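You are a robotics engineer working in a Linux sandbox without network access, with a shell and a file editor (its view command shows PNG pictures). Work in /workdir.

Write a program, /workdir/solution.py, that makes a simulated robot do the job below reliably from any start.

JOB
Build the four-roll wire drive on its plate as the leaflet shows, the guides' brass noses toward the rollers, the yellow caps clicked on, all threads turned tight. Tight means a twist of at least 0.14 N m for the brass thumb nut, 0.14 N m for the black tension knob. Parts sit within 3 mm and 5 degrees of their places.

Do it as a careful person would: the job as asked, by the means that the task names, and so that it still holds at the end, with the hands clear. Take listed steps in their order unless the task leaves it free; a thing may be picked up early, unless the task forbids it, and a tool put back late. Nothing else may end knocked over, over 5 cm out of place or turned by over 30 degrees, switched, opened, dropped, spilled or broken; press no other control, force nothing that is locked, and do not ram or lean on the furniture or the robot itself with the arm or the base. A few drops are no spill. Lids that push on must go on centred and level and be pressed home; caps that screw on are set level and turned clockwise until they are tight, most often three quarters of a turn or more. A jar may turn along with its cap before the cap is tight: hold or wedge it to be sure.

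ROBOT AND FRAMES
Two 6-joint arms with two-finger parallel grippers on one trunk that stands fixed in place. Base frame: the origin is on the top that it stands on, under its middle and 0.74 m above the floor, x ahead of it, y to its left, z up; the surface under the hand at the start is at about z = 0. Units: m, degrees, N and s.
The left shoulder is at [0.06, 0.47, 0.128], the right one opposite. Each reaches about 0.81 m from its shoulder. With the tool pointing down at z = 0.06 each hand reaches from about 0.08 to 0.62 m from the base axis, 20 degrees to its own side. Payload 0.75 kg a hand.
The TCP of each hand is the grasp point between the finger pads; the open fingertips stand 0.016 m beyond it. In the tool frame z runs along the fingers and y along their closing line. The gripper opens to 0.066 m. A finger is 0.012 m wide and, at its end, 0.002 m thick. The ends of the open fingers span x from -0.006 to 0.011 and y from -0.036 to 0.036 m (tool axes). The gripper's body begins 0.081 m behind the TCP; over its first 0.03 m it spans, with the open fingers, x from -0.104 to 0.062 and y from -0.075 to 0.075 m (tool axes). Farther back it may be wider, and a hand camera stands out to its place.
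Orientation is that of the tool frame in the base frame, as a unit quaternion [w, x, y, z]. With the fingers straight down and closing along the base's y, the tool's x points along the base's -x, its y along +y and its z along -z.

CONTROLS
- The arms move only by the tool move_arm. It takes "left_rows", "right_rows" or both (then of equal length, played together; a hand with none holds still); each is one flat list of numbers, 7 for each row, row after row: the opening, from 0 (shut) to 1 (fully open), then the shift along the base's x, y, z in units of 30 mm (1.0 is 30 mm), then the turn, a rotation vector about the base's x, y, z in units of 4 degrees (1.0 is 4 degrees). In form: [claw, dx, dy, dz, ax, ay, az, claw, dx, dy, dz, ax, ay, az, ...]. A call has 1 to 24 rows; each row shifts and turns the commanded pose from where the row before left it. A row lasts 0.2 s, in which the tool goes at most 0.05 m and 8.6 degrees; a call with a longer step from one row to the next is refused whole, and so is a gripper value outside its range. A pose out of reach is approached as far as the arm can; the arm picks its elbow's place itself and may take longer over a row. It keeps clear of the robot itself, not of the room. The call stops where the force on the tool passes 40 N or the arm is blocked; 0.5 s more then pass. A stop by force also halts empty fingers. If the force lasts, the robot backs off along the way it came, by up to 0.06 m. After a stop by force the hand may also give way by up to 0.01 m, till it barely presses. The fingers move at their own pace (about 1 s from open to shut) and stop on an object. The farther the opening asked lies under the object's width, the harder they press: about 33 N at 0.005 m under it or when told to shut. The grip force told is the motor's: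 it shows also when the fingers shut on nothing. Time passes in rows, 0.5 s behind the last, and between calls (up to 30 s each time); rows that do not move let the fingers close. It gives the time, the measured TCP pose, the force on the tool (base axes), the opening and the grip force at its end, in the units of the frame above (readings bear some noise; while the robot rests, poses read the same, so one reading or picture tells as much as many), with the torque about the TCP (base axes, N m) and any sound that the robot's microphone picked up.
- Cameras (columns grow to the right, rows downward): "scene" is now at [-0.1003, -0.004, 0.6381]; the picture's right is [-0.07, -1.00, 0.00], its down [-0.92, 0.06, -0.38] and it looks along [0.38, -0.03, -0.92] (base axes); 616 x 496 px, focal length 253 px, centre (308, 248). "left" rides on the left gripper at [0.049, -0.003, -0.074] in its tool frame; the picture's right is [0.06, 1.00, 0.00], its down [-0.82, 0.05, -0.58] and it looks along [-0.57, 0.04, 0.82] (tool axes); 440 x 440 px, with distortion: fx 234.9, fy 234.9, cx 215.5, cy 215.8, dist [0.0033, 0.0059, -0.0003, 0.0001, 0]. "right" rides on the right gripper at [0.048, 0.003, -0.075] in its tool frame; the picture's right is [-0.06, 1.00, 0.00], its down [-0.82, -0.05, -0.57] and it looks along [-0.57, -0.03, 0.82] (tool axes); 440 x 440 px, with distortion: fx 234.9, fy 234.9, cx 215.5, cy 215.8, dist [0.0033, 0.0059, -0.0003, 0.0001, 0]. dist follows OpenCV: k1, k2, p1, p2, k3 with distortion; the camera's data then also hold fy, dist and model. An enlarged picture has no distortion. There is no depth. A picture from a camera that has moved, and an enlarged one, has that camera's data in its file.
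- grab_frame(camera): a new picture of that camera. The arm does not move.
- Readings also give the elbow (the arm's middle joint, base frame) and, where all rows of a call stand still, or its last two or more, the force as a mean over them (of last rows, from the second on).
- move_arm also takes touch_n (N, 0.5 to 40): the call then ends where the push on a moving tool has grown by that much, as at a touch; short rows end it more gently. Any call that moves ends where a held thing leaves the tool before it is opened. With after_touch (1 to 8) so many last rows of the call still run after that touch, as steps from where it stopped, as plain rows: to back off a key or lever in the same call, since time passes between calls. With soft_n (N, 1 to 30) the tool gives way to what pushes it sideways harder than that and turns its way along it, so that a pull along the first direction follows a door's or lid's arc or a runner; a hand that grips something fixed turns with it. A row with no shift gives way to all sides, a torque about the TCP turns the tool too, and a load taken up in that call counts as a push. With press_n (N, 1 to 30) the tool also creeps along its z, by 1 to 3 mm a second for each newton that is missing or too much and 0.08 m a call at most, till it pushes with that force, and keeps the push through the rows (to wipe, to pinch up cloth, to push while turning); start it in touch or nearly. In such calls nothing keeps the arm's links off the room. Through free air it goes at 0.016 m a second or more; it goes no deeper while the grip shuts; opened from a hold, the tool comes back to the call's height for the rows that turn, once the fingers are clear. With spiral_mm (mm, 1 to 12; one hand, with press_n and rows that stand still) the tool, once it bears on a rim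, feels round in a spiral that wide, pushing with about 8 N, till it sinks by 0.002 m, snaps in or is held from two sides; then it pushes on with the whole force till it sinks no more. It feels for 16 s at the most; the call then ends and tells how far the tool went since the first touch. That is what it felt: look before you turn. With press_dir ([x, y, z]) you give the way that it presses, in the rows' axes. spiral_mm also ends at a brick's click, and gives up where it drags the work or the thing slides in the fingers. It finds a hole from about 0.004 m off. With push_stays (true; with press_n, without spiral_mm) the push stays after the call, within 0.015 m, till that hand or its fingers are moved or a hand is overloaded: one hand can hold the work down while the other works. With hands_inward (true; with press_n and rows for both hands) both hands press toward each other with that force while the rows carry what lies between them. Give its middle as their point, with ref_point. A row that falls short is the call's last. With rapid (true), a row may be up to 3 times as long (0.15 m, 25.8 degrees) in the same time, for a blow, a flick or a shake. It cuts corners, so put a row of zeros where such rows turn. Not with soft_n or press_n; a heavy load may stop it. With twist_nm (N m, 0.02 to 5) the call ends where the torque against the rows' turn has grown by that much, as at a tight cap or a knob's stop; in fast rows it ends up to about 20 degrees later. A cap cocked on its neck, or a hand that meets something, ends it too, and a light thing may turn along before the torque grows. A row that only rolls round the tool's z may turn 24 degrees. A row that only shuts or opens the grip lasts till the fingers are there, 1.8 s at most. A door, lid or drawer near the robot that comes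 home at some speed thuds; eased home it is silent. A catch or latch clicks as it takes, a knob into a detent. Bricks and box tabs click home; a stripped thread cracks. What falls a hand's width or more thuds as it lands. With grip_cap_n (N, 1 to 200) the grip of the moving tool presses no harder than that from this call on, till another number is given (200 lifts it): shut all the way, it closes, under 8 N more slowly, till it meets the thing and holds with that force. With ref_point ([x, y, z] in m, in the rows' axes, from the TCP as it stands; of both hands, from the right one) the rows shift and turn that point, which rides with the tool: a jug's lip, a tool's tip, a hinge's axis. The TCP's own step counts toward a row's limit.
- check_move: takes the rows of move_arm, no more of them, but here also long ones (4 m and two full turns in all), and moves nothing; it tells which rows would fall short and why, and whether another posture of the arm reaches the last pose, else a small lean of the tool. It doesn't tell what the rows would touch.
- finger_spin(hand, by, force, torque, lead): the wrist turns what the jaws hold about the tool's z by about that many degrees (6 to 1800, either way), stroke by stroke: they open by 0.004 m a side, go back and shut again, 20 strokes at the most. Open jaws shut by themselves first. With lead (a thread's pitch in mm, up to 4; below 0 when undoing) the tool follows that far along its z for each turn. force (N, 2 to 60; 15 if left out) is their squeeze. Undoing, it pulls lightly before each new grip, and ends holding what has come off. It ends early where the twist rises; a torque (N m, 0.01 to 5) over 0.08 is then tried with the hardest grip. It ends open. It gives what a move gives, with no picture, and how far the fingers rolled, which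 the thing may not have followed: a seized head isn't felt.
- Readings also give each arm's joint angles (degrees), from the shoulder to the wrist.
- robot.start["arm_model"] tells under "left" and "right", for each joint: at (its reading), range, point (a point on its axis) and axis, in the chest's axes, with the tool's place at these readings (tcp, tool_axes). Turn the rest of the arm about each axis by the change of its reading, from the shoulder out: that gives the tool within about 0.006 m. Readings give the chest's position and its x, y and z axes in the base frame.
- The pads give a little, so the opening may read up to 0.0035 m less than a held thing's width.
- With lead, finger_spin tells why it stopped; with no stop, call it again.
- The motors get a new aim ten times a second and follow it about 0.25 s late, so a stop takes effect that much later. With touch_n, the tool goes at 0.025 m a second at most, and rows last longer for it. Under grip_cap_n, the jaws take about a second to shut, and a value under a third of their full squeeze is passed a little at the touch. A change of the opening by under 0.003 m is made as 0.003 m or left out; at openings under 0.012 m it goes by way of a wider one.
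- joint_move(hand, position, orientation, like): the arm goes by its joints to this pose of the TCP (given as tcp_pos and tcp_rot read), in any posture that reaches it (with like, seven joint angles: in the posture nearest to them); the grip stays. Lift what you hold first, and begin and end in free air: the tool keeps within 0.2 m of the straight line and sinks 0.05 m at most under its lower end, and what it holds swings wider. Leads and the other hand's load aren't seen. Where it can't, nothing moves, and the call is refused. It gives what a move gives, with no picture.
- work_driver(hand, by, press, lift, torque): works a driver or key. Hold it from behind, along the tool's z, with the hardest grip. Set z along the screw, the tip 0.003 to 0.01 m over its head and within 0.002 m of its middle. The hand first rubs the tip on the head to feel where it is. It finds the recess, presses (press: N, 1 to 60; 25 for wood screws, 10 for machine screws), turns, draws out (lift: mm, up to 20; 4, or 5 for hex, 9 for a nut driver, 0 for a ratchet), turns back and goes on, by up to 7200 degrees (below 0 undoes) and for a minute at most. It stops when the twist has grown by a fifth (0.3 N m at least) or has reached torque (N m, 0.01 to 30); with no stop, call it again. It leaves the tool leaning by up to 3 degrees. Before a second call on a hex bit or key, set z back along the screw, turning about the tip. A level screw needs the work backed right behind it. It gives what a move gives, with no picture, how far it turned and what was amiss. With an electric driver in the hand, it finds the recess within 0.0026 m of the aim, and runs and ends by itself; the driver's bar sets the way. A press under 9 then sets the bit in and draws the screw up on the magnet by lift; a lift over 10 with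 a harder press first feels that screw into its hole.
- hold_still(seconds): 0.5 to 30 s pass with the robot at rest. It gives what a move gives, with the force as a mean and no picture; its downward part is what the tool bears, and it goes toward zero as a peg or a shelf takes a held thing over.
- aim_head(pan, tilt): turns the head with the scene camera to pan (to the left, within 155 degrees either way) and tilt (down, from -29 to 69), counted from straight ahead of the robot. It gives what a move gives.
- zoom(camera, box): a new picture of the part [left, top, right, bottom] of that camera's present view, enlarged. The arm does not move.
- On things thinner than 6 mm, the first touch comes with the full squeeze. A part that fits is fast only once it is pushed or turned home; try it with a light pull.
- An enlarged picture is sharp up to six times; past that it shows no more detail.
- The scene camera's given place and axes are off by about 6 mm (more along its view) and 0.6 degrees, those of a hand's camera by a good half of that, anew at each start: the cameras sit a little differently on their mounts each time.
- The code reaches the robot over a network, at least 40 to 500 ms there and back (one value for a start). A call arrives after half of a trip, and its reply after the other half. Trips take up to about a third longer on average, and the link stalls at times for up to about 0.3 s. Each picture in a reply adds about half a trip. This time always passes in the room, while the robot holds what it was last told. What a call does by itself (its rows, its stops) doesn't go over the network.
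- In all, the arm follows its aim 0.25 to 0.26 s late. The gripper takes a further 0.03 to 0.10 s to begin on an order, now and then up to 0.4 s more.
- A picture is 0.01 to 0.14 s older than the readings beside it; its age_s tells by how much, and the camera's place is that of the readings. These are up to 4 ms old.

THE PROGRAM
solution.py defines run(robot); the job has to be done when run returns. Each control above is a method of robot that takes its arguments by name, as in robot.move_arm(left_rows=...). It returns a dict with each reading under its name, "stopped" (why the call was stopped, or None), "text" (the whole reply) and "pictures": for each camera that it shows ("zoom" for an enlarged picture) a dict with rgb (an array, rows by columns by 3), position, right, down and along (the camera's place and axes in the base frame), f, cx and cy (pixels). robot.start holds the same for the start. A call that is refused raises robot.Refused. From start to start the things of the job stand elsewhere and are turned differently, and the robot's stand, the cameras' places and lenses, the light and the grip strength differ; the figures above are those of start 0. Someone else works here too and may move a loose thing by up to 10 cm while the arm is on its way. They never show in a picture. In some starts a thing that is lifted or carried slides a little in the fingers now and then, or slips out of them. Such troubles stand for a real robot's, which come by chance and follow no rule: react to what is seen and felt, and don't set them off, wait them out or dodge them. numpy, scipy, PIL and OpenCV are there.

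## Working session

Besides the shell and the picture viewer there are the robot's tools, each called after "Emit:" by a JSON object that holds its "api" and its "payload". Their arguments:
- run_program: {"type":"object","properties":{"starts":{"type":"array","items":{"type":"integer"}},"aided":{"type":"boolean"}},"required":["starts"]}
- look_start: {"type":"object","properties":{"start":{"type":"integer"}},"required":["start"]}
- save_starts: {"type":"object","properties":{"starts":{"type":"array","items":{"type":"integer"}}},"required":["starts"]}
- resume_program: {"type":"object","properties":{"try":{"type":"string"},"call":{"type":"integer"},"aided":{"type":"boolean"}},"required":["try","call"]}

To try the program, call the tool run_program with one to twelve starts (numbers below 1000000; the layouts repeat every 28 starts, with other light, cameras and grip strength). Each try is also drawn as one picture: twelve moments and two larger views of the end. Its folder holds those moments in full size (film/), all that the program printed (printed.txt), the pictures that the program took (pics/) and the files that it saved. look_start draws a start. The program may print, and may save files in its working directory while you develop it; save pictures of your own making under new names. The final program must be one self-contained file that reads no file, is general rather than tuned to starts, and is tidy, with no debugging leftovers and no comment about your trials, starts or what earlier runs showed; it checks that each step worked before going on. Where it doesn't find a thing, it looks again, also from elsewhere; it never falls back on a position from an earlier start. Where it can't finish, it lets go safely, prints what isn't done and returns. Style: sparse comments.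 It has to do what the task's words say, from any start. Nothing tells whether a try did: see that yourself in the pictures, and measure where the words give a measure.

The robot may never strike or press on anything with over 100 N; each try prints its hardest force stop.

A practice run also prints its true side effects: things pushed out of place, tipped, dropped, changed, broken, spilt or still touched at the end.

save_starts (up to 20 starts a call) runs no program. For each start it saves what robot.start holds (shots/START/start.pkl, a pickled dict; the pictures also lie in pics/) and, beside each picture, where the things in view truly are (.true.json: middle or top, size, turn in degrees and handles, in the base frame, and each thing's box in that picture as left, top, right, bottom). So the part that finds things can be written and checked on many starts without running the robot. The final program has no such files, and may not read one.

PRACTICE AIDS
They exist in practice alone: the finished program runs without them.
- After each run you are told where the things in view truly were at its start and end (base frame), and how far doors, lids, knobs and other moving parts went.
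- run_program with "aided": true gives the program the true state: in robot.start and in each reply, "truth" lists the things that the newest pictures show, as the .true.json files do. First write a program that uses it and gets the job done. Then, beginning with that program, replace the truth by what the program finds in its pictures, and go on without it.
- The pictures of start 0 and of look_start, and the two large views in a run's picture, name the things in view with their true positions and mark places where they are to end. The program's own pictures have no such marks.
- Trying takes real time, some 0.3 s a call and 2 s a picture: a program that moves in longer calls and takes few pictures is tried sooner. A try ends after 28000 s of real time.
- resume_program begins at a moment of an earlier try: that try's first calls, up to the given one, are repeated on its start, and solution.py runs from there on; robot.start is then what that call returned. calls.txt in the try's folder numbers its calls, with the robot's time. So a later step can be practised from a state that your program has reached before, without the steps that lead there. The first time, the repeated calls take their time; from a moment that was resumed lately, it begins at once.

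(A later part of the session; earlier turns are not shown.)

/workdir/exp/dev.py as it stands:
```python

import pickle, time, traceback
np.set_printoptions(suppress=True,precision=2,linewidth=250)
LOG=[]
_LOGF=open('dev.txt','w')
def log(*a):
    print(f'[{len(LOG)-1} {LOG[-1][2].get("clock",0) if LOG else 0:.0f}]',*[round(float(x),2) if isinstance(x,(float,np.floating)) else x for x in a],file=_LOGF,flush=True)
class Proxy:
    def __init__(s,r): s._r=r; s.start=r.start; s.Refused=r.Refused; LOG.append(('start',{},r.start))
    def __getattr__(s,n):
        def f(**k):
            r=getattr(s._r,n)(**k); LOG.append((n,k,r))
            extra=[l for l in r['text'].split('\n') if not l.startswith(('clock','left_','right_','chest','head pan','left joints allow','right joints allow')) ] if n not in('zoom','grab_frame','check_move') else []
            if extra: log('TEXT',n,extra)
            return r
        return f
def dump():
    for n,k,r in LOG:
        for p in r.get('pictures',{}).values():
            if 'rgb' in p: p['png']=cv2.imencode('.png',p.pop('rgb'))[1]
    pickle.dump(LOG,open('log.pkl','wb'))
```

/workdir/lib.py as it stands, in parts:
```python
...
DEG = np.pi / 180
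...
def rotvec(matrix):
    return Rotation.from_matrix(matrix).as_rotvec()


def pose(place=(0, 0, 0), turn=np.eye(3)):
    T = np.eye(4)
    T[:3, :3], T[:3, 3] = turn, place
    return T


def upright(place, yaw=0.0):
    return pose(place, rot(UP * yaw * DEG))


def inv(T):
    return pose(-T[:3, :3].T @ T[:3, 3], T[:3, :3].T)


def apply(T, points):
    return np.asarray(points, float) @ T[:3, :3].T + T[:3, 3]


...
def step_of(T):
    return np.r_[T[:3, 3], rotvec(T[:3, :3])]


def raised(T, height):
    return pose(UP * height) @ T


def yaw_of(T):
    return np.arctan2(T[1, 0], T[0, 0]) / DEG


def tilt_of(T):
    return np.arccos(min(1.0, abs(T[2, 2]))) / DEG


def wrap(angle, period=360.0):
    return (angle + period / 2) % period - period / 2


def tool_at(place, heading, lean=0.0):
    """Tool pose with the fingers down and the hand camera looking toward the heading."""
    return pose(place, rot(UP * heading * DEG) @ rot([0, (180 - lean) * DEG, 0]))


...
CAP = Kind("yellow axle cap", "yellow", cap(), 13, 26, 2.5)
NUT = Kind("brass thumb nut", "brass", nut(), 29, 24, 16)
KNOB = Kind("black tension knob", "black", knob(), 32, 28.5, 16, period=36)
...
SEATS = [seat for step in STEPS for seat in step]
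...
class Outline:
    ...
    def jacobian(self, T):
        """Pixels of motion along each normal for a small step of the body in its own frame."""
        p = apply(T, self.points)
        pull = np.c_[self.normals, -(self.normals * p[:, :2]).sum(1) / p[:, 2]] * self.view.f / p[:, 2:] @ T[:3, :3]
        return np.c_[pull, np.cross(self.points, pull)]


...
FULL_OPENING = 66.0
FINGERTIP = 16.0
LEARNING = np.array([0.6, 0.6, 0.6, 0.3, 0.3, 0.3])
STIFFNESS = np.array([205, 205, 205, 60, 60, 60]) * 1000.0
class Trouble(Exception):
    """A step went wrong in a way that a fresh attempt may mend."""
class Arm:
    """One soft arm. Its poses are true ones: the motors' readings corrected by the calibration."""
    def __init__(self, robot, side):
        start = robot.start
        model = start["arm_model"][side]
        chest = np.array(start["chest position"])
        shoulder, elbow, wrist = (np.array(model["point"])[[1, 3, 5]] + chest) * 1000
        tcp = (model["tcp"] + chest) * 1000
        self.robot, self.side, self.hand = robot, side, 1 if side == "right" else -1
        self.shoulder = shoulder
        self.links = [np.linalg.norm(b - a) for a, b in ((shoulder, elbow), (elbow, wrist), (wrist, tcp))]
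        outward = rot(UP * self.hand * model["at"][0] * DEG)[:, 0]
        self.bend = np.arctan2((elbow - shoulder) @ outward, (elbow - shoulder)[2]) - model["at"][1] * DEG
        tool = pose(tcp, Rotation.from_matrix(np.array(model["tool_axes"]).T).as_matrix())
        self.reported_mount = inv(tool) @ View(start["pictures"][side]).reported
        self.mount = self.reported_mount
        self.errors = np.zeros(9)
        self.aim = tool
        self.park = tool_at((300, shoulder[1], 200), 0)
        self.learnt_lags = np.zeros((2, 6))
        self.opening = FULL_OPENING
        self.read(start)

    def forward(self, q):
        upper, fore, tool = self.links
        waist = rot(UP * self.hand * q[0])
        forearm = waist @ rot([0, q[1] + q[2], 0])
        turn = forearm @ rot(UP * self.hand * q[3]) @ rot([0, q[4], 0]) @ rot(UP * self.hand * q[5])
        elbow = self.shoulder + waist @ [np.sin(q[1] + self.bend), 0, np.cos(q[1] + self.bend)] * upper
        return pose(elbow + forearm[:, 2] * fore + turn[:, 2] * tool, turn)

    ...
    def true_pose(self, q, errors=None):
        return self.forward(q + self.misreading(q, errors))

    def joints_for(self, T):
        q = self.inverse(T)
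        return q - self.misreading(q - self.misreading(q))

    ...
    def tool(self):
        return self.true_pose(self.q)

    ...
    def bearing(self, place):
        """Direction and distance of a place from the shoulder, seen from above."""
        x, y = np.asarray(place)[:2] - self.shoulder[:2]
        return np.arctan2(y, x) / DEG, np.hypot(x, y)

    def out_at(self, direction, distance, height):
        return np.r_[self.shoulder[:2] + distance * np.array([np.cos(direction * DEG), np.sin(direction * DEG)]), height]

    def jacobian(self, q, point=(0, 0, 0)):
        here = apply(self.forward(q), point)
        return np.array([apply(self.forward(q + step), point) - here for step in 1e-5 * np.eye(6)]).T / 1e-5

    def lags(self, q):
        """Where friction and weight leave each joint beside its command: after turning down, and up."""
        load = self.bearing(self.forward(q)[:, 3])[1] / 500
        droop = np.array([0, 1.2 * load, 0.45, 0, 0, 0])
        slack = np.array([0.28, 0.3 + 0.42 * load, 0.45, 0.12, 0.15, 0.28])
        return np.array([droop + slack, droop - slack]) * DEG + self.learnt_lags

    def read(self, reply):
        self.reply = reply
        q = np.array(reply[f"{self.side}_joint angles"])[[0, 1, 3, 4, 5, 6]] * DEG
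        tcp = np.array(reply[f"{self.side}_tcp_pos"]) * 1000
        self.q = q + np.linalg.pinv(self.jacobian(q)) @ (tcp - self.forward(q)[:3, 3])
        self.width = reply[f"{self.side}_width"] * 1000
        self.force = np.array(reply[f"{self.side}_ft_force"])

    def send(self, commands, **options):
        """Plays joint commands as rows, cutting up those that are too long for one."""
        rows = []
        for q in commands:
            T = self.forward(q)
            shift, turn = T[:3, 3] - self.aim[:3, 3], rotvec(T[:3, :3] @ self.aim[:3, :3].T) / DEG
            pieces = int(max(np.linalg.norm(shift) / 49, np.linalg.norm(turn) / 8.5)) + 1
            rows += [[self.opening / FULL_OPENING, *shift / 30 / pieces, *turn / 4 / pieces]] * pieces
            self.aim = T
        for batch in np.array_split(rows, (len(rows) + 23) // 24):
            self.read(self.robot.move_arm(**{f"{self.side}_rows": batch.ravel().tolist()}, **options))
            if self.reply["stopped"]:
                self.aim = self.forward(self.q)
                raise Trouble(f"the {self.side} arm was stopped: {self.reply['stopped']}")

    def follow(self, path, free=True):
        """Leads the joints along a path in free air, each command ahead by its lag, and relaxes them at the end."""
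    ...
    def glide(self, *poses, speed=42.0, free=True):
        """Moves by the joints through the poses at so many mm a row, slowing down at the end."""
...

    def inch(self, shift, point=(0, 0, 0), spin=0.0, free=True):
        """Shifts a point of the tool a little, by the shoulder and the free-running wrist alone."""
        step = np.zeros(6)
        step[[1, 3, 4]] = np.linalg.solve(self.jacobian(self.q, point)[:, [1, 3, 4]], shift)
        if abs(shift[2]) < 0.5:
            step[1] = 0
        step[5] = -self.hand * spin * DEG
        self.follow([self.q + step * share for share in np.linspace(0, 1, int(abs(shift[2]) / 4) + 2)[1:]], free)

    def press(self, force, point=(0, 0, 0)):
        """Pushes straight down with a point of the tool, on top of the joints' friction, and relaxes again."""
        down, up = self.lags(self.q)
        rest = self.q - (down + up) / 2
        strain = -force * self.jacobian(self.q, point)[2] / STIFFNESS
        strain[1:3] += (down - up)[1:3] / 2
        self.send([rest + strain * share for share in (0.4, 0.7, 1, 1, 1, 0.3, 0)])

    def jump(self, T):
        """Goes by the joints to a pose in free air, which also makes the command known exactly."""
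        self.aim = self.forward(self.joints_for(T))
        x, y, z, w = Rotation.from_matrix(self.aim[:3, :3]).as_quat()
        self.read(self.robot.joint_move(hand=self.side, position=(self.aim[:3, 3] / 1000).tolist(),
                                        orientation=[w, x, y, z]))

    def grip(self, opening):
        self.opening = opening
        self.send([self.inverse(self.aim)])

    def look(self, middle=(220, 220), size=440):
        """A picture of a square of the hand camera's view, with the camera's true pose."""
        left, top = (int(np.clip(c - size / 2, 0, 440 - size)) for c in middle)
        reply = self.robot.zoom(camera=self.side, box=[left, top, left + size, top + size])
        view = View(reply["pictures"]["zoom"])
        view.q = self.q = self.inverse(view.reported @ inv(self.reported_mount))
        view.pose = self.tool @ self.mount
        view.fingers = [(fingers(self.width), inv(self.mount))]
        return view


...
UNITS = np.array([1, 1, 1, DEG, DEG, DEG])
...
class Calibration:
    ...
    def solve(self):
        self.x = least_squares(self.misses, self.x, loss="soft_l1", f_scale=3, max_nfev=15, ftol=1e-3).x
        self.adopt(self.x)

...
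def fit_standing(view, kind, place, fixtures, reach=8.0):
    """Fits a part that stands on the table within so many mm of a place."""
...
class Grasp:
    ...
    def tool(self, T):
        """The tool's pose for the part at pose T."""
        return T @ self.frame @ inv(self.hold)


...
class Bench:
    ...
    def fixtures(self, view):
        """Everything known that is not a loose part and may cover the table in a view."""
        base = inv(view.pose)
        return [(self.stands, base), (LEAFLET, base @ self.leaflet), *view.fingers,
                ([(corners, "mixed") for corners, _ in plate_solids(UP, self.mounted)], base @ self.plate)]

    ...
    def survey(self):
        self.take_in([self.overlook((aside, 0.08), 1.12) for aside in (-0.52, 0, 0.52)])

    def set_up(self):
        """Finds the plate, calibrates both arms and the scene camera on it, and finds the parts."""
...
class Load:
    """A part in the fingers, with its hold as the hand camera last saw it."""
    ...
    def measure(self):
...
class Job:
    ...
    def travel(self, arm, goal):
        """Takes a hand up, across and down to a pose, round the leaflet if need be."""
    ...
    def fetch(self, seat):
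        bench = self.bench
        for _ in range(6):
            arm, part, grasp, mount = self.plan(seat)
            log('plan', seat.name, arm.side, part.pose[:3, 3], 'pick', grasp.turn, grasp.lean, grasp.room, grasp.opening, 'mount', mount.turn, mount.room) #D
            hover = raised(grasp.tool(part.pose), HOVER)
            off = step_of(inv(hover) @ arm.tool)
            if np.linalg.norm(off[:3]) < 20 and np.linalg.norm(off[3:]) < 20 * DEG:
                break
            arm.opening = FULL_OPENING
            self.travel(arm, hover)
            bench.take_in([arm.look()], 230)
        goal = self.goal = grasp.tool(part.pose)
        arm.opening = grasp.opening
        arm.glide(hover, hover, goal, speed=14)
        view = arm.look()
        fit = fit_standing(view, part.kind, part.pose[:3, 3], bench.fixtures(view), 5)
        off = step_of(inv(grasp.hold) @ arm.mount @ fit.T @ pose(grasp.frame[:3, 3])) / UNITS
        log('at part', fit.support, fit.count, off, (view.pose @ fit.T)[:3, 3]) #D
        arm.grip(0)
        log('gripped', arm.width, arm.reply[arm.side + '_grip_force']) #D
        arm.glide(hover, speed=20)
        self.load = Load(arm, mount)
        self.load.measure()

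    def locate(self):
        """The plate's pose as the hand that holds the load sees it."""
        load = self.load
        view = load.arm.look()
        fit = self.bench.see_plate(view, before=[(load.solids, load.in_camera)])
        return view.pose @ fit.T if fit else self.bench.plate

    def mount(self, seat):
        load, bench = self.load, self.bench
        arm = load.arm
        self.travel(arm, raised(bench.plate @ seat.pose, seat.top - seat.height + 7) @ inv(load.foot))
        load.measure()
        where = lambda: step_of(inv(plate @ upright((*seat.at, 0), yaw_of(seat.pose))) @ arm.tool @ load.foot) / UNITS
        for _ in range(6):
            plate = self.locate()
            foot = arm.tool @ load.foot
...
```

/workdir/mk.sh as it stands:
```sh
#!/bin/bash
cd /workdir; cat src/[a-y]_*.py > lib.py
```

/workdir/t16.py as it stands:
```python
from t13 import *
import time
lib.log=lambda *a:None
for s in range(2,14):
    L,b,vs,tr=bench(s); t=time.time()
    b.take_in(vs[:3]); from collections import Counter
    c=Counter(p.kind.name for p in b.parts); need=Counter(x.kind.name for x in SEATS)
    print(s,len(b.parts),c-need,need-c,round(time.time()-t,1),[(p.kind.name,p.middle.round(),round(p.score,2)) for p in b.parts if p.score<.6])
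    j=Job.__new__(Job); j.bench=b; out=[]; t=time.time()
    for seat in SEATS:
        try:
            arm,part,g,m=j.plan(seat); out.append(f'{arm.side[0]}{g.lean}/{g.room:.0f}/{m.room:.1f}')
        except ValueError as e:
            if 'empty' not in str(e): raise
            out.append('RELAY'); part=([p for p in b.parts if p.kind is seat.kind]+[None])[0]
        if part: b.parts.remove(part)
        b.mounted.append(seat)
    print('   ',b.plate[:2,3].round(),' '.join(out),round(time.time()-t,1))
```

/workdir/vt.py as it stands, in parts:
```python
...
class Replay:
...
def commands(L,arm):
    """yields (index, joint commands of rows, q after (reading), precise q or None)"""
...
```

```bash
cd /workdir && python - <<'EOF'
s=open('src/d_arm.py').read()
s=s.replace("LEARNING = np.array([0.6, 0.6, 0.6, 0.3, 0.3, 0.3])","LEARNING = np.array([0.3, 0.35, 0.3, 0.15, 0.15, 0.2])")
old=s[s.index('    def inch('):s.index('    def press(')]
s=s.replace(old,'''    def inch(self, shift, point, spin=0.0, run_up=False):
        """Shifts a point of the tool a little, by the shoulder and the wrist, whose joints stick the least."""
        step = np.zeros(6)
        step[[1, 3, 4]] = np.linalg.solve(self.jacobian(self.q, point)[:, [1, 3, 4]], shift)
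        step[5] = -self.hand * spin * DEG
        step[np.abs(step) < np.array([0, 0.06, 0, 0.08, 0.08, 0.4]) * DEG] = 0
        too_short = (np.abs(step) < 0.27 * DEG) * [0, 0, 0, 1, 1, 0]
        back = -np.sign(step) * too_short * 0.6 * DEG
        self.follow([self.q + step + back] * (2 if run_up and back.any() else 0) + [self.q + step])

    def sinking(self, point):
        """How a point of the tool moves for each mm that the shoulder alone lowers it."""
        way = self.jacobian(self.q, point)[:, 1]
        return way / -way[2]

    def sink(self, depth, point):
        """Lowers a point of the tool by the shoulder alone, so that no other joint can jerk it aside."""
        step = np.eye(6)[1] * depth / -self.jacobian(self.q, point)[2, 1]
        self.follow([self.q + step * share for share in np.linspace(0, 1, int(abs(depth) / 4) + 2)[1:]], free=False)

''')
s=s.replace('''        self.q = q + np.linalg.pinv(self.jacobian(q)) @ (tcp - self.forward(q)[:3, 3])
''','''        self.q = q + np.linalg.pinv(self.jacobian(q)) @ (tcp - apply(self.forward(q), self.tcp_as_read))
''').replace('''        self.opening = FULL_OPENING
        self.read(start)''','''        self.tcp_as_read = np.zeros(3)
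        self.opening = FULL_OPENING
        self.read(start)''').replace('''        view.pose = self.tool @ self.mount
''','''        tcp = apply(inv(self.forward(self.q)), np.array(self.reply[f"{self.side}_tcp_pos"]) * 1000)
        self.tcp_as_read += 0.3 * np.clip(tcp - self.tcp_as_read, -0.7, 0.7)
        view.pose = self.tool @ self.mount
''')
open('src/d_arm.py','w').write(s)
s=open('src/g_job.py').read()
old=s[s.index('        goal = self.goal = grasp.tool'):s.index('        arm.grip(0)')]
s=s.replace(old,'''        goal = self.goal = grasp.tool(part.pose)
        arm.opening = grasp.opening
        arm.glide(hover, raised(goal, 4), speed=14)
        view = arm.look()
        fit = fit_standing(view, part.kind, part.pose[:3, 3], bench.fixtures(view), 5)
        pads, target = grasp.hold[:3, 3], apply(view.pose @ fit.T, grasp.frame[:3, 3])
        for _ in range(4):
            miss = target - apply(arm.tool, pads)
            log('at part', fit.support, fit.count, miss, (view.pose @ fit.T)[:3, 3]) #D
            if np.abs(miss).max() < 1.0:
                break
            arm.inch(miss, pads)
''')
old=s[s.index('    def mount(self, seat):'):]
s=s.replace(old,'''    def line_up(self, seat, aside=(0, 0)):
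        load = self.load
        arm, point = load.arm, load.foot[:3, 3]
        for attempt in range(8):
            plate = self.locate()
            foot = arm.tool @ load.foot
            miss = apply(plate, (*seat.at + aside, seat.entry)) - foot[:3, 3]
            above = -miss[2]
            miss -= above * arm.sinking(point)
            spin = wrap(yaw_of(plate @ seat.pose) - yaw_of(foot)) * seat.kind.is_guide
            log('align', miss[:2], above, spin) #D
            spare = above - (seat.top - seat.entry)
            if np.hypot(*miss[:2]) < 0.5 + 0.05 * attempt and spare < 9 and abs(spin) < 1:
                break
            arm.inch(miss + (0 if 2 < spare < 8 else spare - 5) * arm.sinking(point), point, spin, True)
        return plate, above, miss

    def mount(self, seat, offsets=(0, 0, 0)):
        load, bench = self.load, self.bench
        arm = load.arm
        where = lambda: step_of(inv(plate @ upright((*seat.at, 0), yaw_of(seat.pose))) @ arm.tool @ load.foot) / UNITS
        plate = bench.plate
        for k, offset in enumerate(offsets):
            if k == 0 or tilt_of(arm.tool @ load.foot) > 4:
                q = arm.joints_for(raised(plate @ seat.pose, seat.entry - seat.height) @ inv(load.foot))
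                q[1] += (seat.top - seat.entry + 10) / arm.jacobian(q, load.foot[:3, 3])[2, 1]
                self.travel(arm, arm.true_pose(q))
            load.measure()
            a = np.random.rand() * 6.28
            aside = offset * np.array([np.cos(a), np.sin(a)])
            plate, above, miss = self.line_up(seat, aside)
            arm.sink(above + 4.5, load.foot[:3, 3])
            depth = seat.entry - where()[2]
            log('PUSH', seat.name, 'off (tool xy)', (np.r_[aside - miss[:2], 0] @ arm.tool[:3, :3])[:2], np.hypot(*aside - miss[:2]), 'depth', depth, where(), arm.force) #D
            if depth > 2:
                break
            if k < len(offsets) - 1:
                arm.sink(-(seat.top - seat.entry + 6 + depth), load.foot[:3, 3])
        if depth < 2 and seat.kind not in (CAP, NUT, KNOB):
            raise Trouble("did not enter")
        if seat.kind not in (CAP, NUT, KNOB):
            arm.glide(plate @ seat.pose @ inv(load.foot), speed=6, free=False)
            log('down', where(), arm.force) #D
        if seat.kind in (NUT, KNOB):
            load.measure()
            plate = self.locate()
            log('seen', where(), arm.force) #D
            for _ in range(5):
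                arm.read(self.robot.finger_spin(hand=arm.side, by=720, lead=1.0, torque=0.2))
                log('SPUN', where(), arm.force, arm.width, arm.q / DEG) #D
                arm.look((220, 200), 180)
                if 'twist' in arm.reply['text'] and arm.reply['stopped']:
                    break
            arm.opening = arm.width
            arm.read(self.robot.move_arm(**{arm.side + '_rows': [arm.opening / 66, 0, 0, 0.5, 0, 0, 0] * 3}))
            arm.jump(raised(arm.tool, 10))
        else:
            arm.press(25 if seat.kind is CAP else 3, load.foot[:3, 3])
            log('pressed', where(), arm.force) #D
            load.measure()
            plate = self.locate()
            log('SEEN', seat.height, where(), arm.force) #D
            arm.grip(load.grasp.opening)
            arm.glide(raised(arm.tool, 35), speed=15)
        self.load = None
        bench.mounted.append(seat)


''').replace('''        self.load = Load(arm, mount)
''','''        bench.parts.remove(part)
        self.load = Load(arm, mount)
''')
open('src/g_job.py','w').write(s)
EOF
cat > exp/e7.py <<'EOF'
def run(robot):
    robot=Proxy(robot)
    try:
        j=Job(robot); b=j.bench
        b.set_up()
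        for seat in SEATS:
            for _ in range(3):
                try: j.fetch(seat); break
                except Trouble as e:
                    log('TROUBLE',e)
            j.mount(seat,(2.2,1.5,0.9,0,0) if seat.kind not in (NUT,KNOB,CAP) else (2.2,1.2,0))
    except Exception: log(traceback.format_exc())
    finally: dump()
EOF
./mk.sh; cat lib.py exp/dev.py exp/e7.py > solution.py; python t16.py | grep -c '18 Counter() Counter()'
```

```text
12
```

Emit:
{"api": "run_program", "payload": {"starts": [2,3,10], "aided": true}}

```text
start 2: the program ran to its end; ended at 660 s after 504 calls; force stops 0; side effects: none; picture: runs/013_start2/film.png
truly, at the start (base frame, m): cream drive gear middle [0.055, 0.101, 0.011], turned 160.0 degrees; black hub gear middle [0.127, 0.054, 0.011], turned 20.0 degrees; red feed roller middle [0.337, -0.361, 0.006], turned 28.0 degrees; black hub gear middle [0.471, 0.331, 0.011], turned -88.0 degrees; red feed roller middle [0.084, -0.076, 0.006], turned 56.0 degrees; black hub gear middle [0.414, 0.186, 0.011], turned -168.0 degrees; green pressure roller middle [0.311, -0.137, 0.006], turned 65.0 degrees; black hub gear middle [0.13, 0.295, 0.011], turned 177.0 degrees; green pressure roller middle [0.218, -0.285, 0.006], turned 77.0 degrees; blue inlet guide middle [0.286, 0.185, 0.016], turned -121.0 degrees; white middle guide middle [0.135, 0.135, 0.016], turned -108.0 degrees; orange outlet guide middle [0.207, 0.459, 0.016], turned 136.0 degrees; brass thumb nut middle [0.292, -0.232, 0.015], turned -94.0 degrees; brass thumb nut middle [-0.012, -0.183, 0.015], turned 104.0 degrees; yellow axle cap middle [0.416, -0.327, 0.007], turned -129.0 degrees; yellow axle cap middle [0.227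, -0.218, 0.007], turned -76.0 degrees
truly, at the end (base frame, m): cream drive gear middle [0.178, 0.02, 0.055], turned 146.0 degrees; red feed roller middle [0.196, 0.057, 0.06], turned 44.0 degrees; black hub gear middle [0.196, 0.058, 0.055], turned -165.0 degrees; red feed roller middle [0.197, -0.018, 0.06], turned 116.0 degrees; black hub gear middle [0.196, -0.018, 0.055], turned 177.0 degrees; green pressure roller middle [0.234, -0.018, 0.06], turned -12.0 degrees; black hub gear middle [0.234, 0.058, 0.055], turned -138.0 degrees; green pressure roller middle [0.234, 0.058, 0.06], turned 63.0 degrees; blue inlet guide middle [0.215, 0.095, 0.058], turned -90.0 degrees; white middle guide middle [0.215, 0.02, 0.058], turned -90.0 degrees; orange outlet guide middle [0.207, 0.459, 0.016], turned 136.0 degrees; brass thumb nut middle [0.292, -0.232, 0.015], turned -94.0 degrees; brass thumb nut middle [-0.012, -0.183, 0.015], turned 104.0 degrees; yellow axle cap middle [0.416, -0.327, 0.007], turned -129.0 degrees; yellow axle cap middle [0.227, -0.218, 0.007], turned -76.0 degrees; black tension knob middle [0.274, 0.364, 0.016], turned -149.0 degrees

start 3: the program ran to its end; ended at 103 s after 65 calls; force stops 0; side effects: none; picture: runs/013_start3/film.png
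truly, at the start (base frame, m): cream drive gear middle [0.226, 0.314, 0.011], turned 77.0 degrees; black hub gear middle [0.16, 0.033, 0.011], turned -80.0 degrees; red feed roller middle [0.065, -0.306, 0.006], turned -117.0 degrees; black hub gear middle [0.394, 0.085, 0.011], turned -167.0 degrees; red feed roller middle [0.167, -0.373, 0.006], turned 144.0 degrees; black hub gear middle [0.327, 0.237, 0.011], turned 73.0 degrees; green pressure roller middle [0.061, -0.204, 0.006], turned 20.0 degrees; black hub gear middle [0.243, 0.504, 0.011], turned -4.0 degrees; green pressure roller middle [0.264, -0.16, 0.006], turned -161.0 degrees; blue inlet guide middle [0.152, 0.189, 0.016], turned 144.0 degrees; white middle guide middle [0.283, 0.345, 0.016], turned -109.0 degrees; orange outlet guide middle [0.171, 0.282, 0.016], turned -72.0 degrees; brass thumb nut middle [0.454, -0.293, 0.015], turned 14.0 degrees; brass thumb nut middle [0.238, -0.273, 0.015], turned -144.0 degrees; yellow axle cap middle [0.45, 0.13, 0.007], turned 43.0 degrees; yellow axle cap middle [0.168, -0.126, 0.007], turned -73.0 degrees
truly, at the end (base frame, m): cream drive gear middle [0.228, 0.02, 0.055], turned 49.0 degrees; black hub gear middle [0.16, 0.033, 0.011], turned -80.0 degrees; red feed roller middle [0.065, -0.306, 0.006], turned -117.0 degrees; black hub gear middle [0.394, 0.085, 0.011], turned -167.0 degrees; red feed roller middle [0.167, -0.373, 0.006], turned 144.0 degrees; black hub gear middle [0.285, 0.227, 0.011], turned 132.0 degrees; green pressure roller middle [0.061, -0.204, 0.006], turned 20.0 degrees; black hub gear middle [0.243, 0.504, 0.011], turned -4.0 degrees; green pressure roller middle [0.264, -0.16, 0.006], turned -161.0 degrees; blue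 inlet guide middle [0.152, 0.189, 0.016], turned 144.0 degrees; white middle guide middle [0.283, 0.345, 0.016], turned -109.0 degrees; orange outlet guide middle [0.171, 0.282, 0.016], turned -72.0 degrees; brass thumb nut middle [0.454, -0.293, 0.015], turned 14.0 degrees; brass thumb nut middle [0.238, -0.273, 0.015], turned -144.0 degrees; yellow axle cap middle [0.45, 0.13, 0.007], turned 43.0 degrees; yellow axle cap middle [0.168, -0.126, 0.007], turned -73.0 degrees

start 10: the program ran to its end; ended at 567 s after 413 calls; force stops 0; side effects: wf roll2 is still touched; picture: runs/013_start10/film.png
truly, at the start (base frame, m): cream drive gear middle [0.051, 0.201, 0.011], turned 66.0 degrees; black hub gear middle [0.309, 0.201, 0.011], turned 5.0 degrees; red feed roller middle [0.337, -0.323, 0.006], turned -33.0 degrees; black hub gear middle [0.124, -0.011, 0.011], turned 134.0 degrees; red feed roller middle [0.2, -0.288, 0.006], turned 174.0 degrees; black hub gear middle [0.459, 0.176, 0.011], turned -31.0 degrees; green pressure roller middle [0.227, -0.16, 0.006], turned -100.0 degrees; black hub gear middle [0.405, 0.078, 0.011], turned 43.0 degrees; green pressure roller middle [0.15, -0.148, 0.006], turned -68.0 degrees; blue inlet guide middle [0.103, 0.335, 0.016], turned 20.0 degrees; white middle guide middle [0.401, 0.288, 0.016], turned -47.0 degrees; orange outlet guide middle [0.118, 0.141, 0.016], turned 23.0 degrees; brass thumb nut middle [0.184, -0.345, 0.015], turned 116.0 degrees; brass thumb nut middle [0.264, -0.242, 0.015], turned -36.0 degrees; yellow axle cap middle [0.499, -0.288, 0.007], turned -80.0 degrees; yellow axle cap middle [0.259, -0.297, 0.007], turned 102.0 degrees
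truly, at the end (base frame, m): cream drive gear middle [0.228, 0.02, 0.055], turned 81.0 degrees; black hub gear middle [0.246, 0.058, 0.055], turned -42.0 degrees; red feed roller middle [0.246, 0.058, 0.06], turned -33.0 degrees; black hub gear middle [0.246, -0.018, 0.055], turned 149.0 degrees; red feed roller middle [0.246, -0.018, 0.06], turned -79.0 degrees; black hub gear middle [0.284, 0.058, 0.055], turned 29.0 degrees; green pressure roller middle [0.283, 0.057, 0.07], turned -129.0 degrees; black hub gear middle [0.284, -0.018, 0.055], turned 104.0 degrees; green pressure roller middle [0.15, -0.148, 0.006], turned -68.0 degrees; blue inlet guide middle [0.103, 0.335, 0.016], turned 20.0 degrees; white middle guide middle [0.401, 0.288, 0.016], turned -47.0 degrees; orange outlet guide middle [0.118, 0.141, 0.016], turned 23.0 degrees; brass thumb nut middle [0.184, -0.345, 0.015], turned 116.0 degrees; brass thumb nut middle [0.264, -0.242, 0.015], turned -36.0 degrees; yellow axle cap middle [0.499, -0.288, 0.007], turned -80.0 degrees; yellow axle cap middle [0.259, -0.297, 0.007], turned 102.0 degrees
```

```bash
cd /workdir; cat > pushes.py <<'EOF'
import sys,re,glob
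for f in sorted(glob.glob(f'/workdir/runs/{int(sys.argv[1]):03d}_*/dev.txt')):
    print(f.split('/')[-2]); n=0; last=None
    for l in open(f):
        if ' align ' in l: n+=1
        m=re.match(r'.* hold \d+ (\S+) \d+ \[(.*)\]',l)
        if m: pitch=float(m[2].split()[4])
        m=re.match(r'\[(\d+).*PUSH (.*) off \(tool xy\) \[(.*?)\] (\S+) depth (\S+)',l)
        if m:
            if m[2]!=last: print('\n ',m[1],m[2][:10],end=' '); last=m[2]
            x,y=map(float,m[3].split()); print(f'| n{n} p{pitch:.0f} ({x:.1f},{y:.1f}) {float(m[5]):.1f}',end=' '); n=0
        m=re.match(r'.*SEEN (\d+) \[(.*?)\]',l)
        if m: v=list(map(float,m[2].split())); print(f'=> {v[0]:.1f} {v[1]:.1f} {v[2]-int(m[1]):.1f}',end='')
        if 'TEXT' in l or 'TROUBLE' in l or 'Error' in l: print('\n   ',l.strip()[:200],end='')
    print()
EOF
python pushes.py 13
```

```text
013_start10

  40 cream driv | n2 p-0 (2.1,1.2) -0.1 | n3 p-0 (0.6,-1.8) -0.1 | n1 p-0 (-0.2,-1.3) 4.4 => -0.0 0.3 0.7
  72 black hub  | n2 p0 (-1.7,-0.7) 0.3 | n5 p1 (-1.5,-0.6) 1.1 | n4 p3 (1.1,-0.5) 0.4 | n1 p2 (0.1,-0.5) 1.0 | n5 p2 (-0.2,-0.2) 3.3 => -0.2 -0.1 0.1
  131 black hub  | n2 p-1 (-1.6,-0.6) 6.2 => -0.0 0.0 0.5
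  155 black hub  | n3 p-0 (-2.0,-1.9) -7.4 | n8 p5 (1.1,-0.2) 1.8 | n7 p5 (-0.3,-1.4) 1.1 | n2 p5 (0.4,0.1) 2.7 => 0.0 -0.2 0.4
  225 black hub  | n7 p-0 (1.5,-1.6) 5.4 => 0.2 -0.3 0.0
  260 red feed r | n8 p-1 (1.9,-1.5) -1.0 | n7 p-1 (0.9,0.8) 4.1 => -0.4 0.1 0.2
  310 red feed r | n8 p-0 (2.3,1.5) 0.6 | n5 p-4 (1.6,-1.0) -0.3 | n3 p-5 (1.1,-0.7) 0.0 | n2 p-6 (0.3,0.4) 5.3 => -0.1 -0.1 0.1
  371 green pres | n8 p-1 (0.9,1.7) -0.2 | n5 p-1 (1.1,-1.2) -0.0 | n5 p-1 (0.4,0.9) 0.7 | n2 p-1 (0.4,0.1) 0.0 | n5 p-1 (0.2,-0.3) 1.5 
013_start2

  43 cream driv | n3 p-0 (0.7,-2.2) 0.6 | n5 p-0 (1.1,0.6) 0.4 | n2 p-0 (-0.4,0.5) 6.4 => 0.2 -0.3 1.0
  88 black hub  | n5 p0 (-0.1,2.0) 3.6 => 0.1 -0.4 0.0
  117 black hub  | n6 p0 (-1.5,2.0) -0.9 | n2 p1 (0.6,-1.1) 4.8 => -0.1 -0.3 0.2
  144 black hub  | n2 p-1 (0.3,-1.6) 5.0 => 0.0 0.2 0.4
  164 black hub  | n2 p10 (0.5,-2.3) -0.1 | n6 p10 (-1.1,-0.3) 1.3 | n2 p10 (-0.2,0.5) 2.8 => 0.1 -0.1 1.0
  211 red feed r | n5 p-0 (2.3,1.2) -0.7 | n4 p-0 (-0.9,1.0) 3.4 => -0.2 -0.8 0.4
  245 red feed r | n2 p0 (2.4,-0.7) 2.0 => 0.7 -0.1 0.2
  268 green pres | n3 p-0 (-0.6,2.1) -0.9 | n2 p-0 (1.1,1.1) 0.5 | n1 p-0 (0.6,0.1) 0.9 | n3 p-0 (0.0,-0.1) 4.0 => -0.0 -0.5 0.0
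  315 green pres | n6 p-0 (-0.2,-2.3) 0.8 | n5 p3 (-1.9,0.2) -0.2 | n4 p3 (-1.0,0.5) 4.6 => 0.4 -0.5 -0.1
  361 white midd | n3 p2 (-2.0,1.5) 2.5 => 0.6 -0.4 3.5
  387 blue inlet | n4 p1 (0.9,-1.3) 2.4 => 0.5 0.0 -0.2
    [396 546] TEXT move_arm ["left hand out of reach, approached as far as the arm can: row 2 (row 2: the arm would meet the robot's body; short by 0.005 m and 0.0 degrees)"]
  424 orange out | n8 p-22 (-3.3,2.5) -18.3 | n8 p-22 (-4.3,2.1) -15.6 | n8 p-28 (-5.8,4.0) -18.6 | n8 p-28 (-5.8,3.0) -18.5 | n8 p-28 (-7.0,3.9) -16.6 
013_start3

  44 cream driv | n4 p-1 (1.4,2.3) -0.0 | n2 p-1 (-0.1,1.8) 4.8 => 0.1 -0.0 0.6
    [65 103] TEXT move_arm ['stopped in row 4 (left hand): the held thing left the tool; the commanded pose is now the measured one']
```

```bash
cd /workdir && grep -E '^\[39[3-9]|^\[40[0-6]' runs/013_start2/dev.txt | sed 's/ way .*dq/ dq/' | cut -c1-170; tail -12 runs/013_start3/dev.txt | cut -c1-150; python - <<'EOF'
from vt import *
L=load(13,2); arm=Arm(Replay(L),'left')
for i,C,q,p in commands(L,arm):
    if i==396:
        for c in C: T=arm.forward(c); print((c/DEG).round(),T[:3,3].round(),round(arm.bearing(T[:3,3])[1]))
EOF
```

```text
[393 540]    follow left 4 q [ 68.  12.  98.  -2.  69. -22.] dq [ 0.03  0.16 -0.13 -0.15  0.08 -0.09] err [ 0.42 -0.21 -0.49]
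[393 540] plan orange outlet guide (right) left [200.92 462.07  -0.19] pick 0 -10 12.0 30 mount 0 6.0
[393 540] travel left 800 [15. 15. 15. 15. 15. 15. 15. 15. 15. 15.]
[394 545]    follow left 17 q [ 13. -26. 147.  -8.  67. -28.] dq [-0.13  0.74 -0.75  0.08 -0.05 -0.18] err [ 3.86 -0.8   1.02]
[395 0]    found orange outlet guide [203.03 461.07  -1.74] -43 0.87 [0.85 0.9 ]
[395 0]    found black tension knob [275.17 362.98  -1.9 ] 0 0.86 [0.81 0.96]
[395 0] plan orange outlet guide (right) left [203.03 461.07  -1.74] pick 0 -10 12.0 30 mount 0 6.0
[396 546] TEXT move_arm ["left hand out of reach, approached as far as the arm can: row 2 (row 2: the arm would meet the robot's body; short by 0.005 m and 0.0 degrees)"]
[396 546]    follow left 5 q [ 13. -25. 148.  -8.  64. -27.] dq [ 0.   -4.64 -3.88  0.62  8.3  -0.96] err [ 3.63 -0.57 30.29]
[397 0] at part 0.93 81 [ -4.18   1.14 -32.39] [202.8  461.54  -0.3 ]
[398 548]    follow left 1 q [ 13. -17. 146.  -8.  68. -28.] dq [ 0.28 -4.33 -2.33  0.22  7.5  -0.22] err [-2.22  0.76 25.25]
[398 548] at part 0.93 81 [  6.04  -1.07 -25.34] [202.8  461.54  -0.3 ]
[399 549]    follow left 1 q [ 13. -13. 144.  -8.  70. -28.] dq [ 0.21 -4.16 -2.11  0.19  7.25 -0.2 ] err [-2.42  0.93 25.01]
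[399 549] at part 0.93 81 [  4.66  -1.25 -24.37] [202.8  461.54  -0.3 ]
[400 550]    follow left 1 q [ 14. -10. 142.  -9.  73. -28.] dq [ 0.18 -4.06 -1.74  0.18  6.9  -0.4 ] err [-3.33  1.07 24.34]
[400 550] at part 0.93 81 [  5.32  -1.32 -23.93] [202.8  461.54  -0.3 ]
[401 552]    follow left 1 q [ 14.  -7. 141.  -9.  75. -29.] dq [-0.01 -3.95 -1.76 -0.02  6.74 -0.5 ] err [-2.13  1.76 24.77]
[402 553] gripped 0.0 26.0
[403 555]    follow left 4 q [ 13. -30. 145.  -8.  74. -28.] dq [ 0.16 -3.36 -3.5   0.18  7.18 -0.51] err [-1.38  0.53 26.7 ]
[404 0] hold 7 0.29 86 [ -3.36   1.67  -5.65  -0.02 -21.78  -0.08] width 0.0
[404 0] travel left 800 [15. 15. 15. 15. 15. 15. 15. 15. 15. 15.]
[406 563]    follow left 26 q [ 71.  19.  92.  15.  39. 150.] dq [ 0.17 -2.28 -1.35 -1.25  3.26  2.  ] err [-2.2   1.72 24.35]
    arm.glide(start, *route, end, goal)
    ~~~~~~~~~^^^^^^^^^^^^^^^^^^^^^^^^^^
  File "solution.py", line 556, in glide
    self.follow(path[:-1] + [end - 0.25 * stride, end], free)
    ~~~~~~~~~~~^^^^^^^^^^^^^^^^^^^^^^^^^^^^^^^^^^^^^^^^^^^^^^
  File "solution.py", line 540, in follow
    self.send(commands + 2 * commands[-1:] + [q - (down + up) / 2])
    ~~~~~~~~~^^^^^^^^^^^^^^^^^^^^^^^^^^^^^^^^^^^^^^^^^^^^^^^^^^^^^^
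  File "solution.py", line 530, in send
    raise Trouble(f"the {self.side} arm was stopped: {self.reply['stopped']}")
<run_path>.Trouble: the left arm was stopped: stopped in row 4 (left hand): the held thing left the tool; the commanded pose is now the measured one

[ 13. -26. 148.  -8.  67. -27.] [211. 462.  71.] 151
[ 13. -24. 149.  -8.  63. -27.] [212. 461.  58.] 152
[ 13. -22. 151.  -9.  60. -26.] [212. 461.  45.] 152
[ 13. -20. 152.  -9.  57. -26.] [211. 461.  36.] 151
[ 13. -20. 152.  -9.  56. -26.] [211. 461.  33.] 151
[ 13. -20. 152.  -9.  56. -26.] [211. 461.  33.] 151
[ 13. -20. 152.  -9.  56. -26.] [211. 461.  33.] 151
[ 13. -20. 152.  -9.  56. -26.] [214. 460.  35.] 154
```

```bash
cd /workdir && python - <<'EOF'
s=open('src/d_arm.py').read()
s=s.replace('''            if self.reply["stopped"]:
                self.aim = self.forward(self.q)
                raise Trouble(f"the {self.side} arm was stopped: {self.reply['stopped']}")''','''            if self.reply["stopped"] or "out of reach" in self.reply["text"]:
                self.aim = self.forward(self.q)
                raise Trouble(f"the {self.side} arm was stopped: {self.reply['stopped'] or 'out of reach'}")''')
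old=s[s.index('    def press('):s.index('    def jump(')]
s=s.replace(old,'''    def press(self, force, point, wiggle=0.0):
        """Pushes straight down with a point of the tool, circling by so many mm meanwhile, and relaxes again."""
        down, up = self.lags(self.q)
        rest = self.q - (down + up) / 2
        strain = -force * self.jacobian(self.q, point)[2] / STIFFNESS
        strain[1:3] += (down - up)[1:3] / 2
        phases = np.arange(10 if wiggle else 0) * np.pi / 4
        circle = np.outer(np.cos(phases), np.eye(6)[3]) + np.outer(np.sin(phases), np.eye(6)[4])
        self.send([rest + 0.5 * strain, rest + strain, *(rest + strain + circle * wiggle / self.links[2]),
                   rest + strain, rest + strain, rest + 0.3 * strain, rest])

    def back_off(self, height=60.0):
        """Lifts the hand straight up from wherever its command was left, and takes the command up again."""
        rows = [self.opening / FULL_OPENING, 0, 0, height / 4 / 30, 0, 0, 0] * 4
        self.read(self.robot.move_arm(**{f"{self.side}_rows": rows}))
        self.jump(raised(self.tool, 5))

''')
open('src/d_arm.py','w').write(s)
s=open('src/g_job.py').read()
s=s.replace('''            arm.sink(above + 4.5, load.foot[:3, 3])
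''','''            arm.sink(above + 6, load.foot[:3, 3])
''').replace('''            if depth > 2:
                break
''','''            for wiggle in (2, 4):
                if depth < 2.5:
                    arm.press(2.5, load.foot[:3, 3], wiggle)
                    depth = seat.entry - where()[2]
                    log('WIGGLE', wiggle, depth, where(), arm.force) #D
            if depth > 2:
                break
''').replace('''            arm.read(self.robot.move_arm(**{arm.side + '_rows': [arm.opening / 66, 0, 0, 0.5, 0, 0, 0] * 3}))
            arm.jump(raised(arm.tool, 10))
''','''            arm.back_off(40)
''')
open('src/g_job.py','w').write(s)
s=open('pushes.py').read()
s=s.replace("        m=re.match(r'.*SEEN","        m=re.match(r'.*WIGGLE (\\S+) (\\S+)',l)\n        if m: print(f'w{float(m[2]):.1f}',end=' ')\n        m=re.match(r'.*SEEN")
open('pushes.py','w').write(s)
EOF
cat > exp/e7.py <<'EOF'
def run(robot):
    robot=Proxy(robot)
    try:
        j=Job(robot); b=j.bench
        b.set_up()
        if b.plate[0,3]<230:
            arm=b.arms[0]; OUT=[]
            def chk(T):
                s=np.r_[(T[:3,3]-arm.aim[:3,3])/30,rotvec(T[:3,:3]@arm.aim[:3,:3].T)/DEG/4]
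                r=robot.check_move(left_rows=[0.5,*s]); OUT.append((T,r['text'])); return r
            for tw in (0,45,90,135,160):
                arm.glide(tool_at(arm.out_at(0,260,150),tw))
                for lean in (-30,-15,0,15):
                    for r in (125,145,165,190,220): chk(tool_at(arm.out_at(0,r,22),tw,lean))
            for tw in (0,45,90,-45,-90):
                arm.glide(tool_at((110,120,160),-85+tw))
                for lean in (0,15):
                    for p in ((0,100),(0,130),(0,170),(70,70),(95,95),(90,0),(115,0),(140,0)): chk(tool_at((*p,22),-85+tw,lean))
            pickle.dump(OUT,open('chk.pkl','wb')); return
        for seat in [SEATS[k] for k in (14,16,12,15,17,13,9,10,11)]:
            for _ in range(3):
                try: j.fetch(seat); j.mount(seat,(1.8,0,0) if seat in (SEATS[15],SEATS[17],SEATS[13]) or seat.kind.is_guide else (0,0)); break
                except Trouble as e:
                    log('TROUBLE',e)
                    for a in b.arms: a.opening=50; a.back_off(); a.jump(a.park)
                    b.survey()
    except Exception: log(traceback.format_exc())
    finally: dump()
EOF
sed -i "s/for _ in range(5):\$/for _ in range(3):/" src/g_job.py; ./mk.sh; cat lib.py exp/dev.py exp/e7.py > solution.py
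```

```text
(no output)
```

Emit:
{"api": "run_program", "payload": {"starts": [2,3,10], "aided": true}}

```text
start 2: the program ran to its end; ended at 92 s after 217 calls; force stops 0; side effects: none; picture: runs/014_start2/film.png
truly, at the start (base frame, m): cream drive gear middle [0.055, 0.101, 0.011], turned 160.0 degrees; black hub gear middle [0.127, 0.054, 0.011], turned 20.0 degrees; red feed roller middle [0.337, -0.361, 0.006], turned 28.0 degrees; black hub gear middle [0.471, 0.331, 0.011], turned -88.0 degrees; red feed roller middle [0.084, -0.076, 0.006], turned 56.0 degrees; black hub gear middle [0.414, 0.186, 0.011], turned -168.0 degrees; green pressure roller middle [0.311, -0.137, 0.006], turned 65.0 degrees; black hub gear middle [0.13, 0.295, 0.011], turned 177.0 degrees; green pressure roller middle [0.218, -0.285, 0.006], turned 77.0 degrees; blue inlet guide middle [0.286, 0.185, 0.016], turned -121.0 degrees; white middle guide middle [0.135, 0.135, 0.016], turned -108.0 degrees; orange outlet guide middle [0.207, 0.459, 0.016], turned 136.0 degrees; brass thumb nut middle [0.292, -0.232, 0.015], turned -94.0 degrees; brass thumb nut middle [-0.012, -0.183, 0.015], turned 104.0 degrees; yellow axle cap middle [0.416, -0.327, 0.007], turned -129.0 degrees; yellow axle cap middle [0.227, -0.218, 0.007], turned -76.0 degrees
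truly, at the end (base frame, m): cream drive gear middle [0.055, 0.101, 0.011], turned 160.0 degrees; black hub gear middle [0.127, 0.054, 0.011], turned 20.0 degrees; red feed roller middle [0.337, -0.361, 0.006], turned 28.0 degrees; black hub gear middle [0.471, 0.331, 0.011], turned -88.0 degrees; red feed roller middle [0.084, -0.076, 0.006], turned 56.0 degrees; black hub gear middle [0.414, 0.186, 0.011], turned -168.0 degrees; green pressure roller middle [0.311, -0.137, 0.006], turned 65.0 degrees; black hub gear middle [0.13, 0.295, 0.011], turned 177.0 degrees; green pressure roller middle [0.218, -0.285, 0.006], turned 77.0 degrees; blue inlet guide middle [0.286, 0.185, 0.016], turned -121.0 degrees; white middle guide middle [0.135, 0.135, 0.016], turned -108.0 degrees; orange outlet guide middle [0.207, 0.459, 0.016], turned 136.0 degrees; brass thumb nut middle [0.292, -0.232, 0.015], turned -94.0 degrees; brass thumb nut middle [-0.012, -0.183, 0.015], turned 104.0 degrees; yellow axle cap middle [0.416, -0.327, 0.007], turned -129.0 degrees; yellow axle cap middle [0.227, -0.218, 0.007], turned -76.0 degrees

start 3: the program ran to its end; ended at 426 s after 75 calls; force stops 0; side effects: none; picture: runs/014_start3/film.png
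truly, at the start (base frame, m): cream drive gear middle [0.226, 0.314, 0.011], turned 77.0 degrees; black hub gear middle [0.16, 0.033, 0.011], turned -80.0 degrees; red feed roller middle [0.065, -0.306, 0.006], turned -117.0 degrees; black hub gear middle [0.394, 0.085, 0.011], turned -167.0 degrees; red feed roller middle [0.167, -0.373, 0.006], turned 144.0 degrees; black hub gear middle [0.327, 0.237, 0.011], turned 73.0 degrees; green pressure roller middle [0.061, -0.204, 0.006], turned 20.0 degrees; black hub gear middle [0.243, 0.504, 0.011], turned -4.0 degrees; green pressure roller middle [0.264, -0.16, 0.006], turned -161.0 degrees; blue inlet guide middle [0.152, 0.189, 0.016], turned 144.0 degrees; white middle guide middle [0.283, 0.345, 0.016], turned -109.0 degrees; orange outlet guide middle [0.171, 0.282, 0.016], turned -72.0 degrees; brass thumb nut middle [0.454, -0.293, 0.015], turned 14.0 degrees; brass thumb nut middle [0.238, -0.273, 0.015], turned -144.0 degrees; yellow axle cap middle [0.45, 0.13, 0.007], turned 43.0 degrees; yellow axle cap middle [0.168, -0.126, 0.007], turned -73.0 degrees
truly, at the end (base frame, m): cream drive gear middle [0.226, 0.314, 0.011], turned 77.0 degrees; black hub gear middle [0.16, 0.033, 0.011], turned -80.0 degrees; red feed roller middle [0.065, -0.306, 0.006], turned -117.0 degrees; black hub gear middle [0.394, 0.085, 0.011], turned -167.0 degrees; red feed roller middle [0.167, -0.373, 0.006], turned 144.0 degrees; black hub gear middle [0.327, 0.237, 0.011], turned 73.0 degrees; green pressure roller middle [0.061, -0.204, 0.006], turned 20.0 degrees; black hub gear middle [0.243, 0.504, 0.011], turned -4.0 degrees; green pressure roller middle [0.264, -0.16, 0.006], turned -161.0 degrees; blue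 inlet guide middle [0.152, 0.189, 0.016], turned 144.0 degrees; white middle guide middle [0.283, 0.345, 0.016], turned -109.0 degrees; orange outlet guide middle [0.171, 0.282, 0.016], turned -72.0 degrees; brass thumb nut middle [0.246, 0.058, 0.086], turned 129.0 degrees; brass thumb nut middle [0.238, -0.273, 0.015], turned -144.0 degrees; yellow axle cap middle [0.45, 0.13, 0.007], turned 43.0 degrees; yellow axle cap middle [0.168, -0.126, 0.007], turned -73.0 degrees

start 10: the program ran to its end; ended at 1228 s after 280 calls; force stops 0; side effects: none; picture: runs/014_start10/film.png
truly, at the start (base frame, m): cream drive gear middle [0.051, 0.201, 0.011], turned 66.0 degrees; black hub gear middle [0.309, 0.201, 0.011], turned 5.0 degrees; red feed roller middle [0.337, -0.323, 0.006], turned -33.0 degrees; black hub gear middle [0.124, -0.011, 0.011], turned 134.0 degrees; red feed roller middle [0.2, -0.288, 0.006], turned 174.0 degrees; black hub gear middle [0.459, 0.176, 0.011], turned -31.0 degrees; green pressure roller middle [0.227, -0.16, 0.006], turned -100.0 degrees; black hub gear middle [0.405, 0.078, 0.011], turned 43.0 degrees; green pressure roller middle [0.15, -0.148, 0.006], turned -68.0 degrees; blue inlet guide middle [0.103, 0.335, 0.016], turned 20.0 degrees; white middle guide middle [0.401, 0.288, 0.016], turned -47.0 degrees; orange outlet guide middle [0.118, 0.141, 0.016], turned 23.0 degrees; brass thumb nut middle [0.184, -0.345, 0.015], turned 116.0 degrees; brass thumb nut middle [0.264, -0.242, 0.015], turned -36.0 degrees; yellow axle cap middle [0.499, -0.288, 0.007], turned -80.0 degrees; yellow axle cap middle [0.259, -0.297, 0.007], turned 102.0 degrees
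truly, at the end (base frame, m): cream drive gear middle [0.051, 0.201, 0.011], turned 66.0 degrees; black hub gear middle [0.309, 0.201, 0.011], turned 5.0 degrees; red feed roller middle [0.337, -0.323, 0.006], turned -33.0 degrees; black hub gear middle [0.124, -0.011, 0.011], turned 134.0 degrees; red feed roller middle [0.2, -0.288, 0.006], turned 174.0 degrees; black hub gear middle [0.459, 0.176, 0.011], turned -31.0 degrees; green pressure roller middle [0.227, -0.16, 0.006], turned -100.0 degrees; black hub gear middle [0.405, 0.078, 0.011], turned 43.0 degrees; green pressure roller middle [0.15, -0.148, 0.006], turned -68.0 degrees; blue inlet guide middle [0.265, 0.095, 0.058], turned -90.0 degrees; white middle guide middle [0.265, 0.02, 0.058], turned -90.0 degrees; orange outlet guide middle [0.265, -0.055, 0.058], turned -90.0 degrees; brass thumb nut middle [0.246, -0.018, 0.084], turned -136.0 degrees; brass thumb nut middle [0.246, 0.058, 0.086], turned 38.0 degrees; yellow axle cap middle [0.284, 0.058, 0.073], turned -64.0 degrees; yellow axle cap middle [0.284, -0.018, 0.073], turned 88.0 degrees
```

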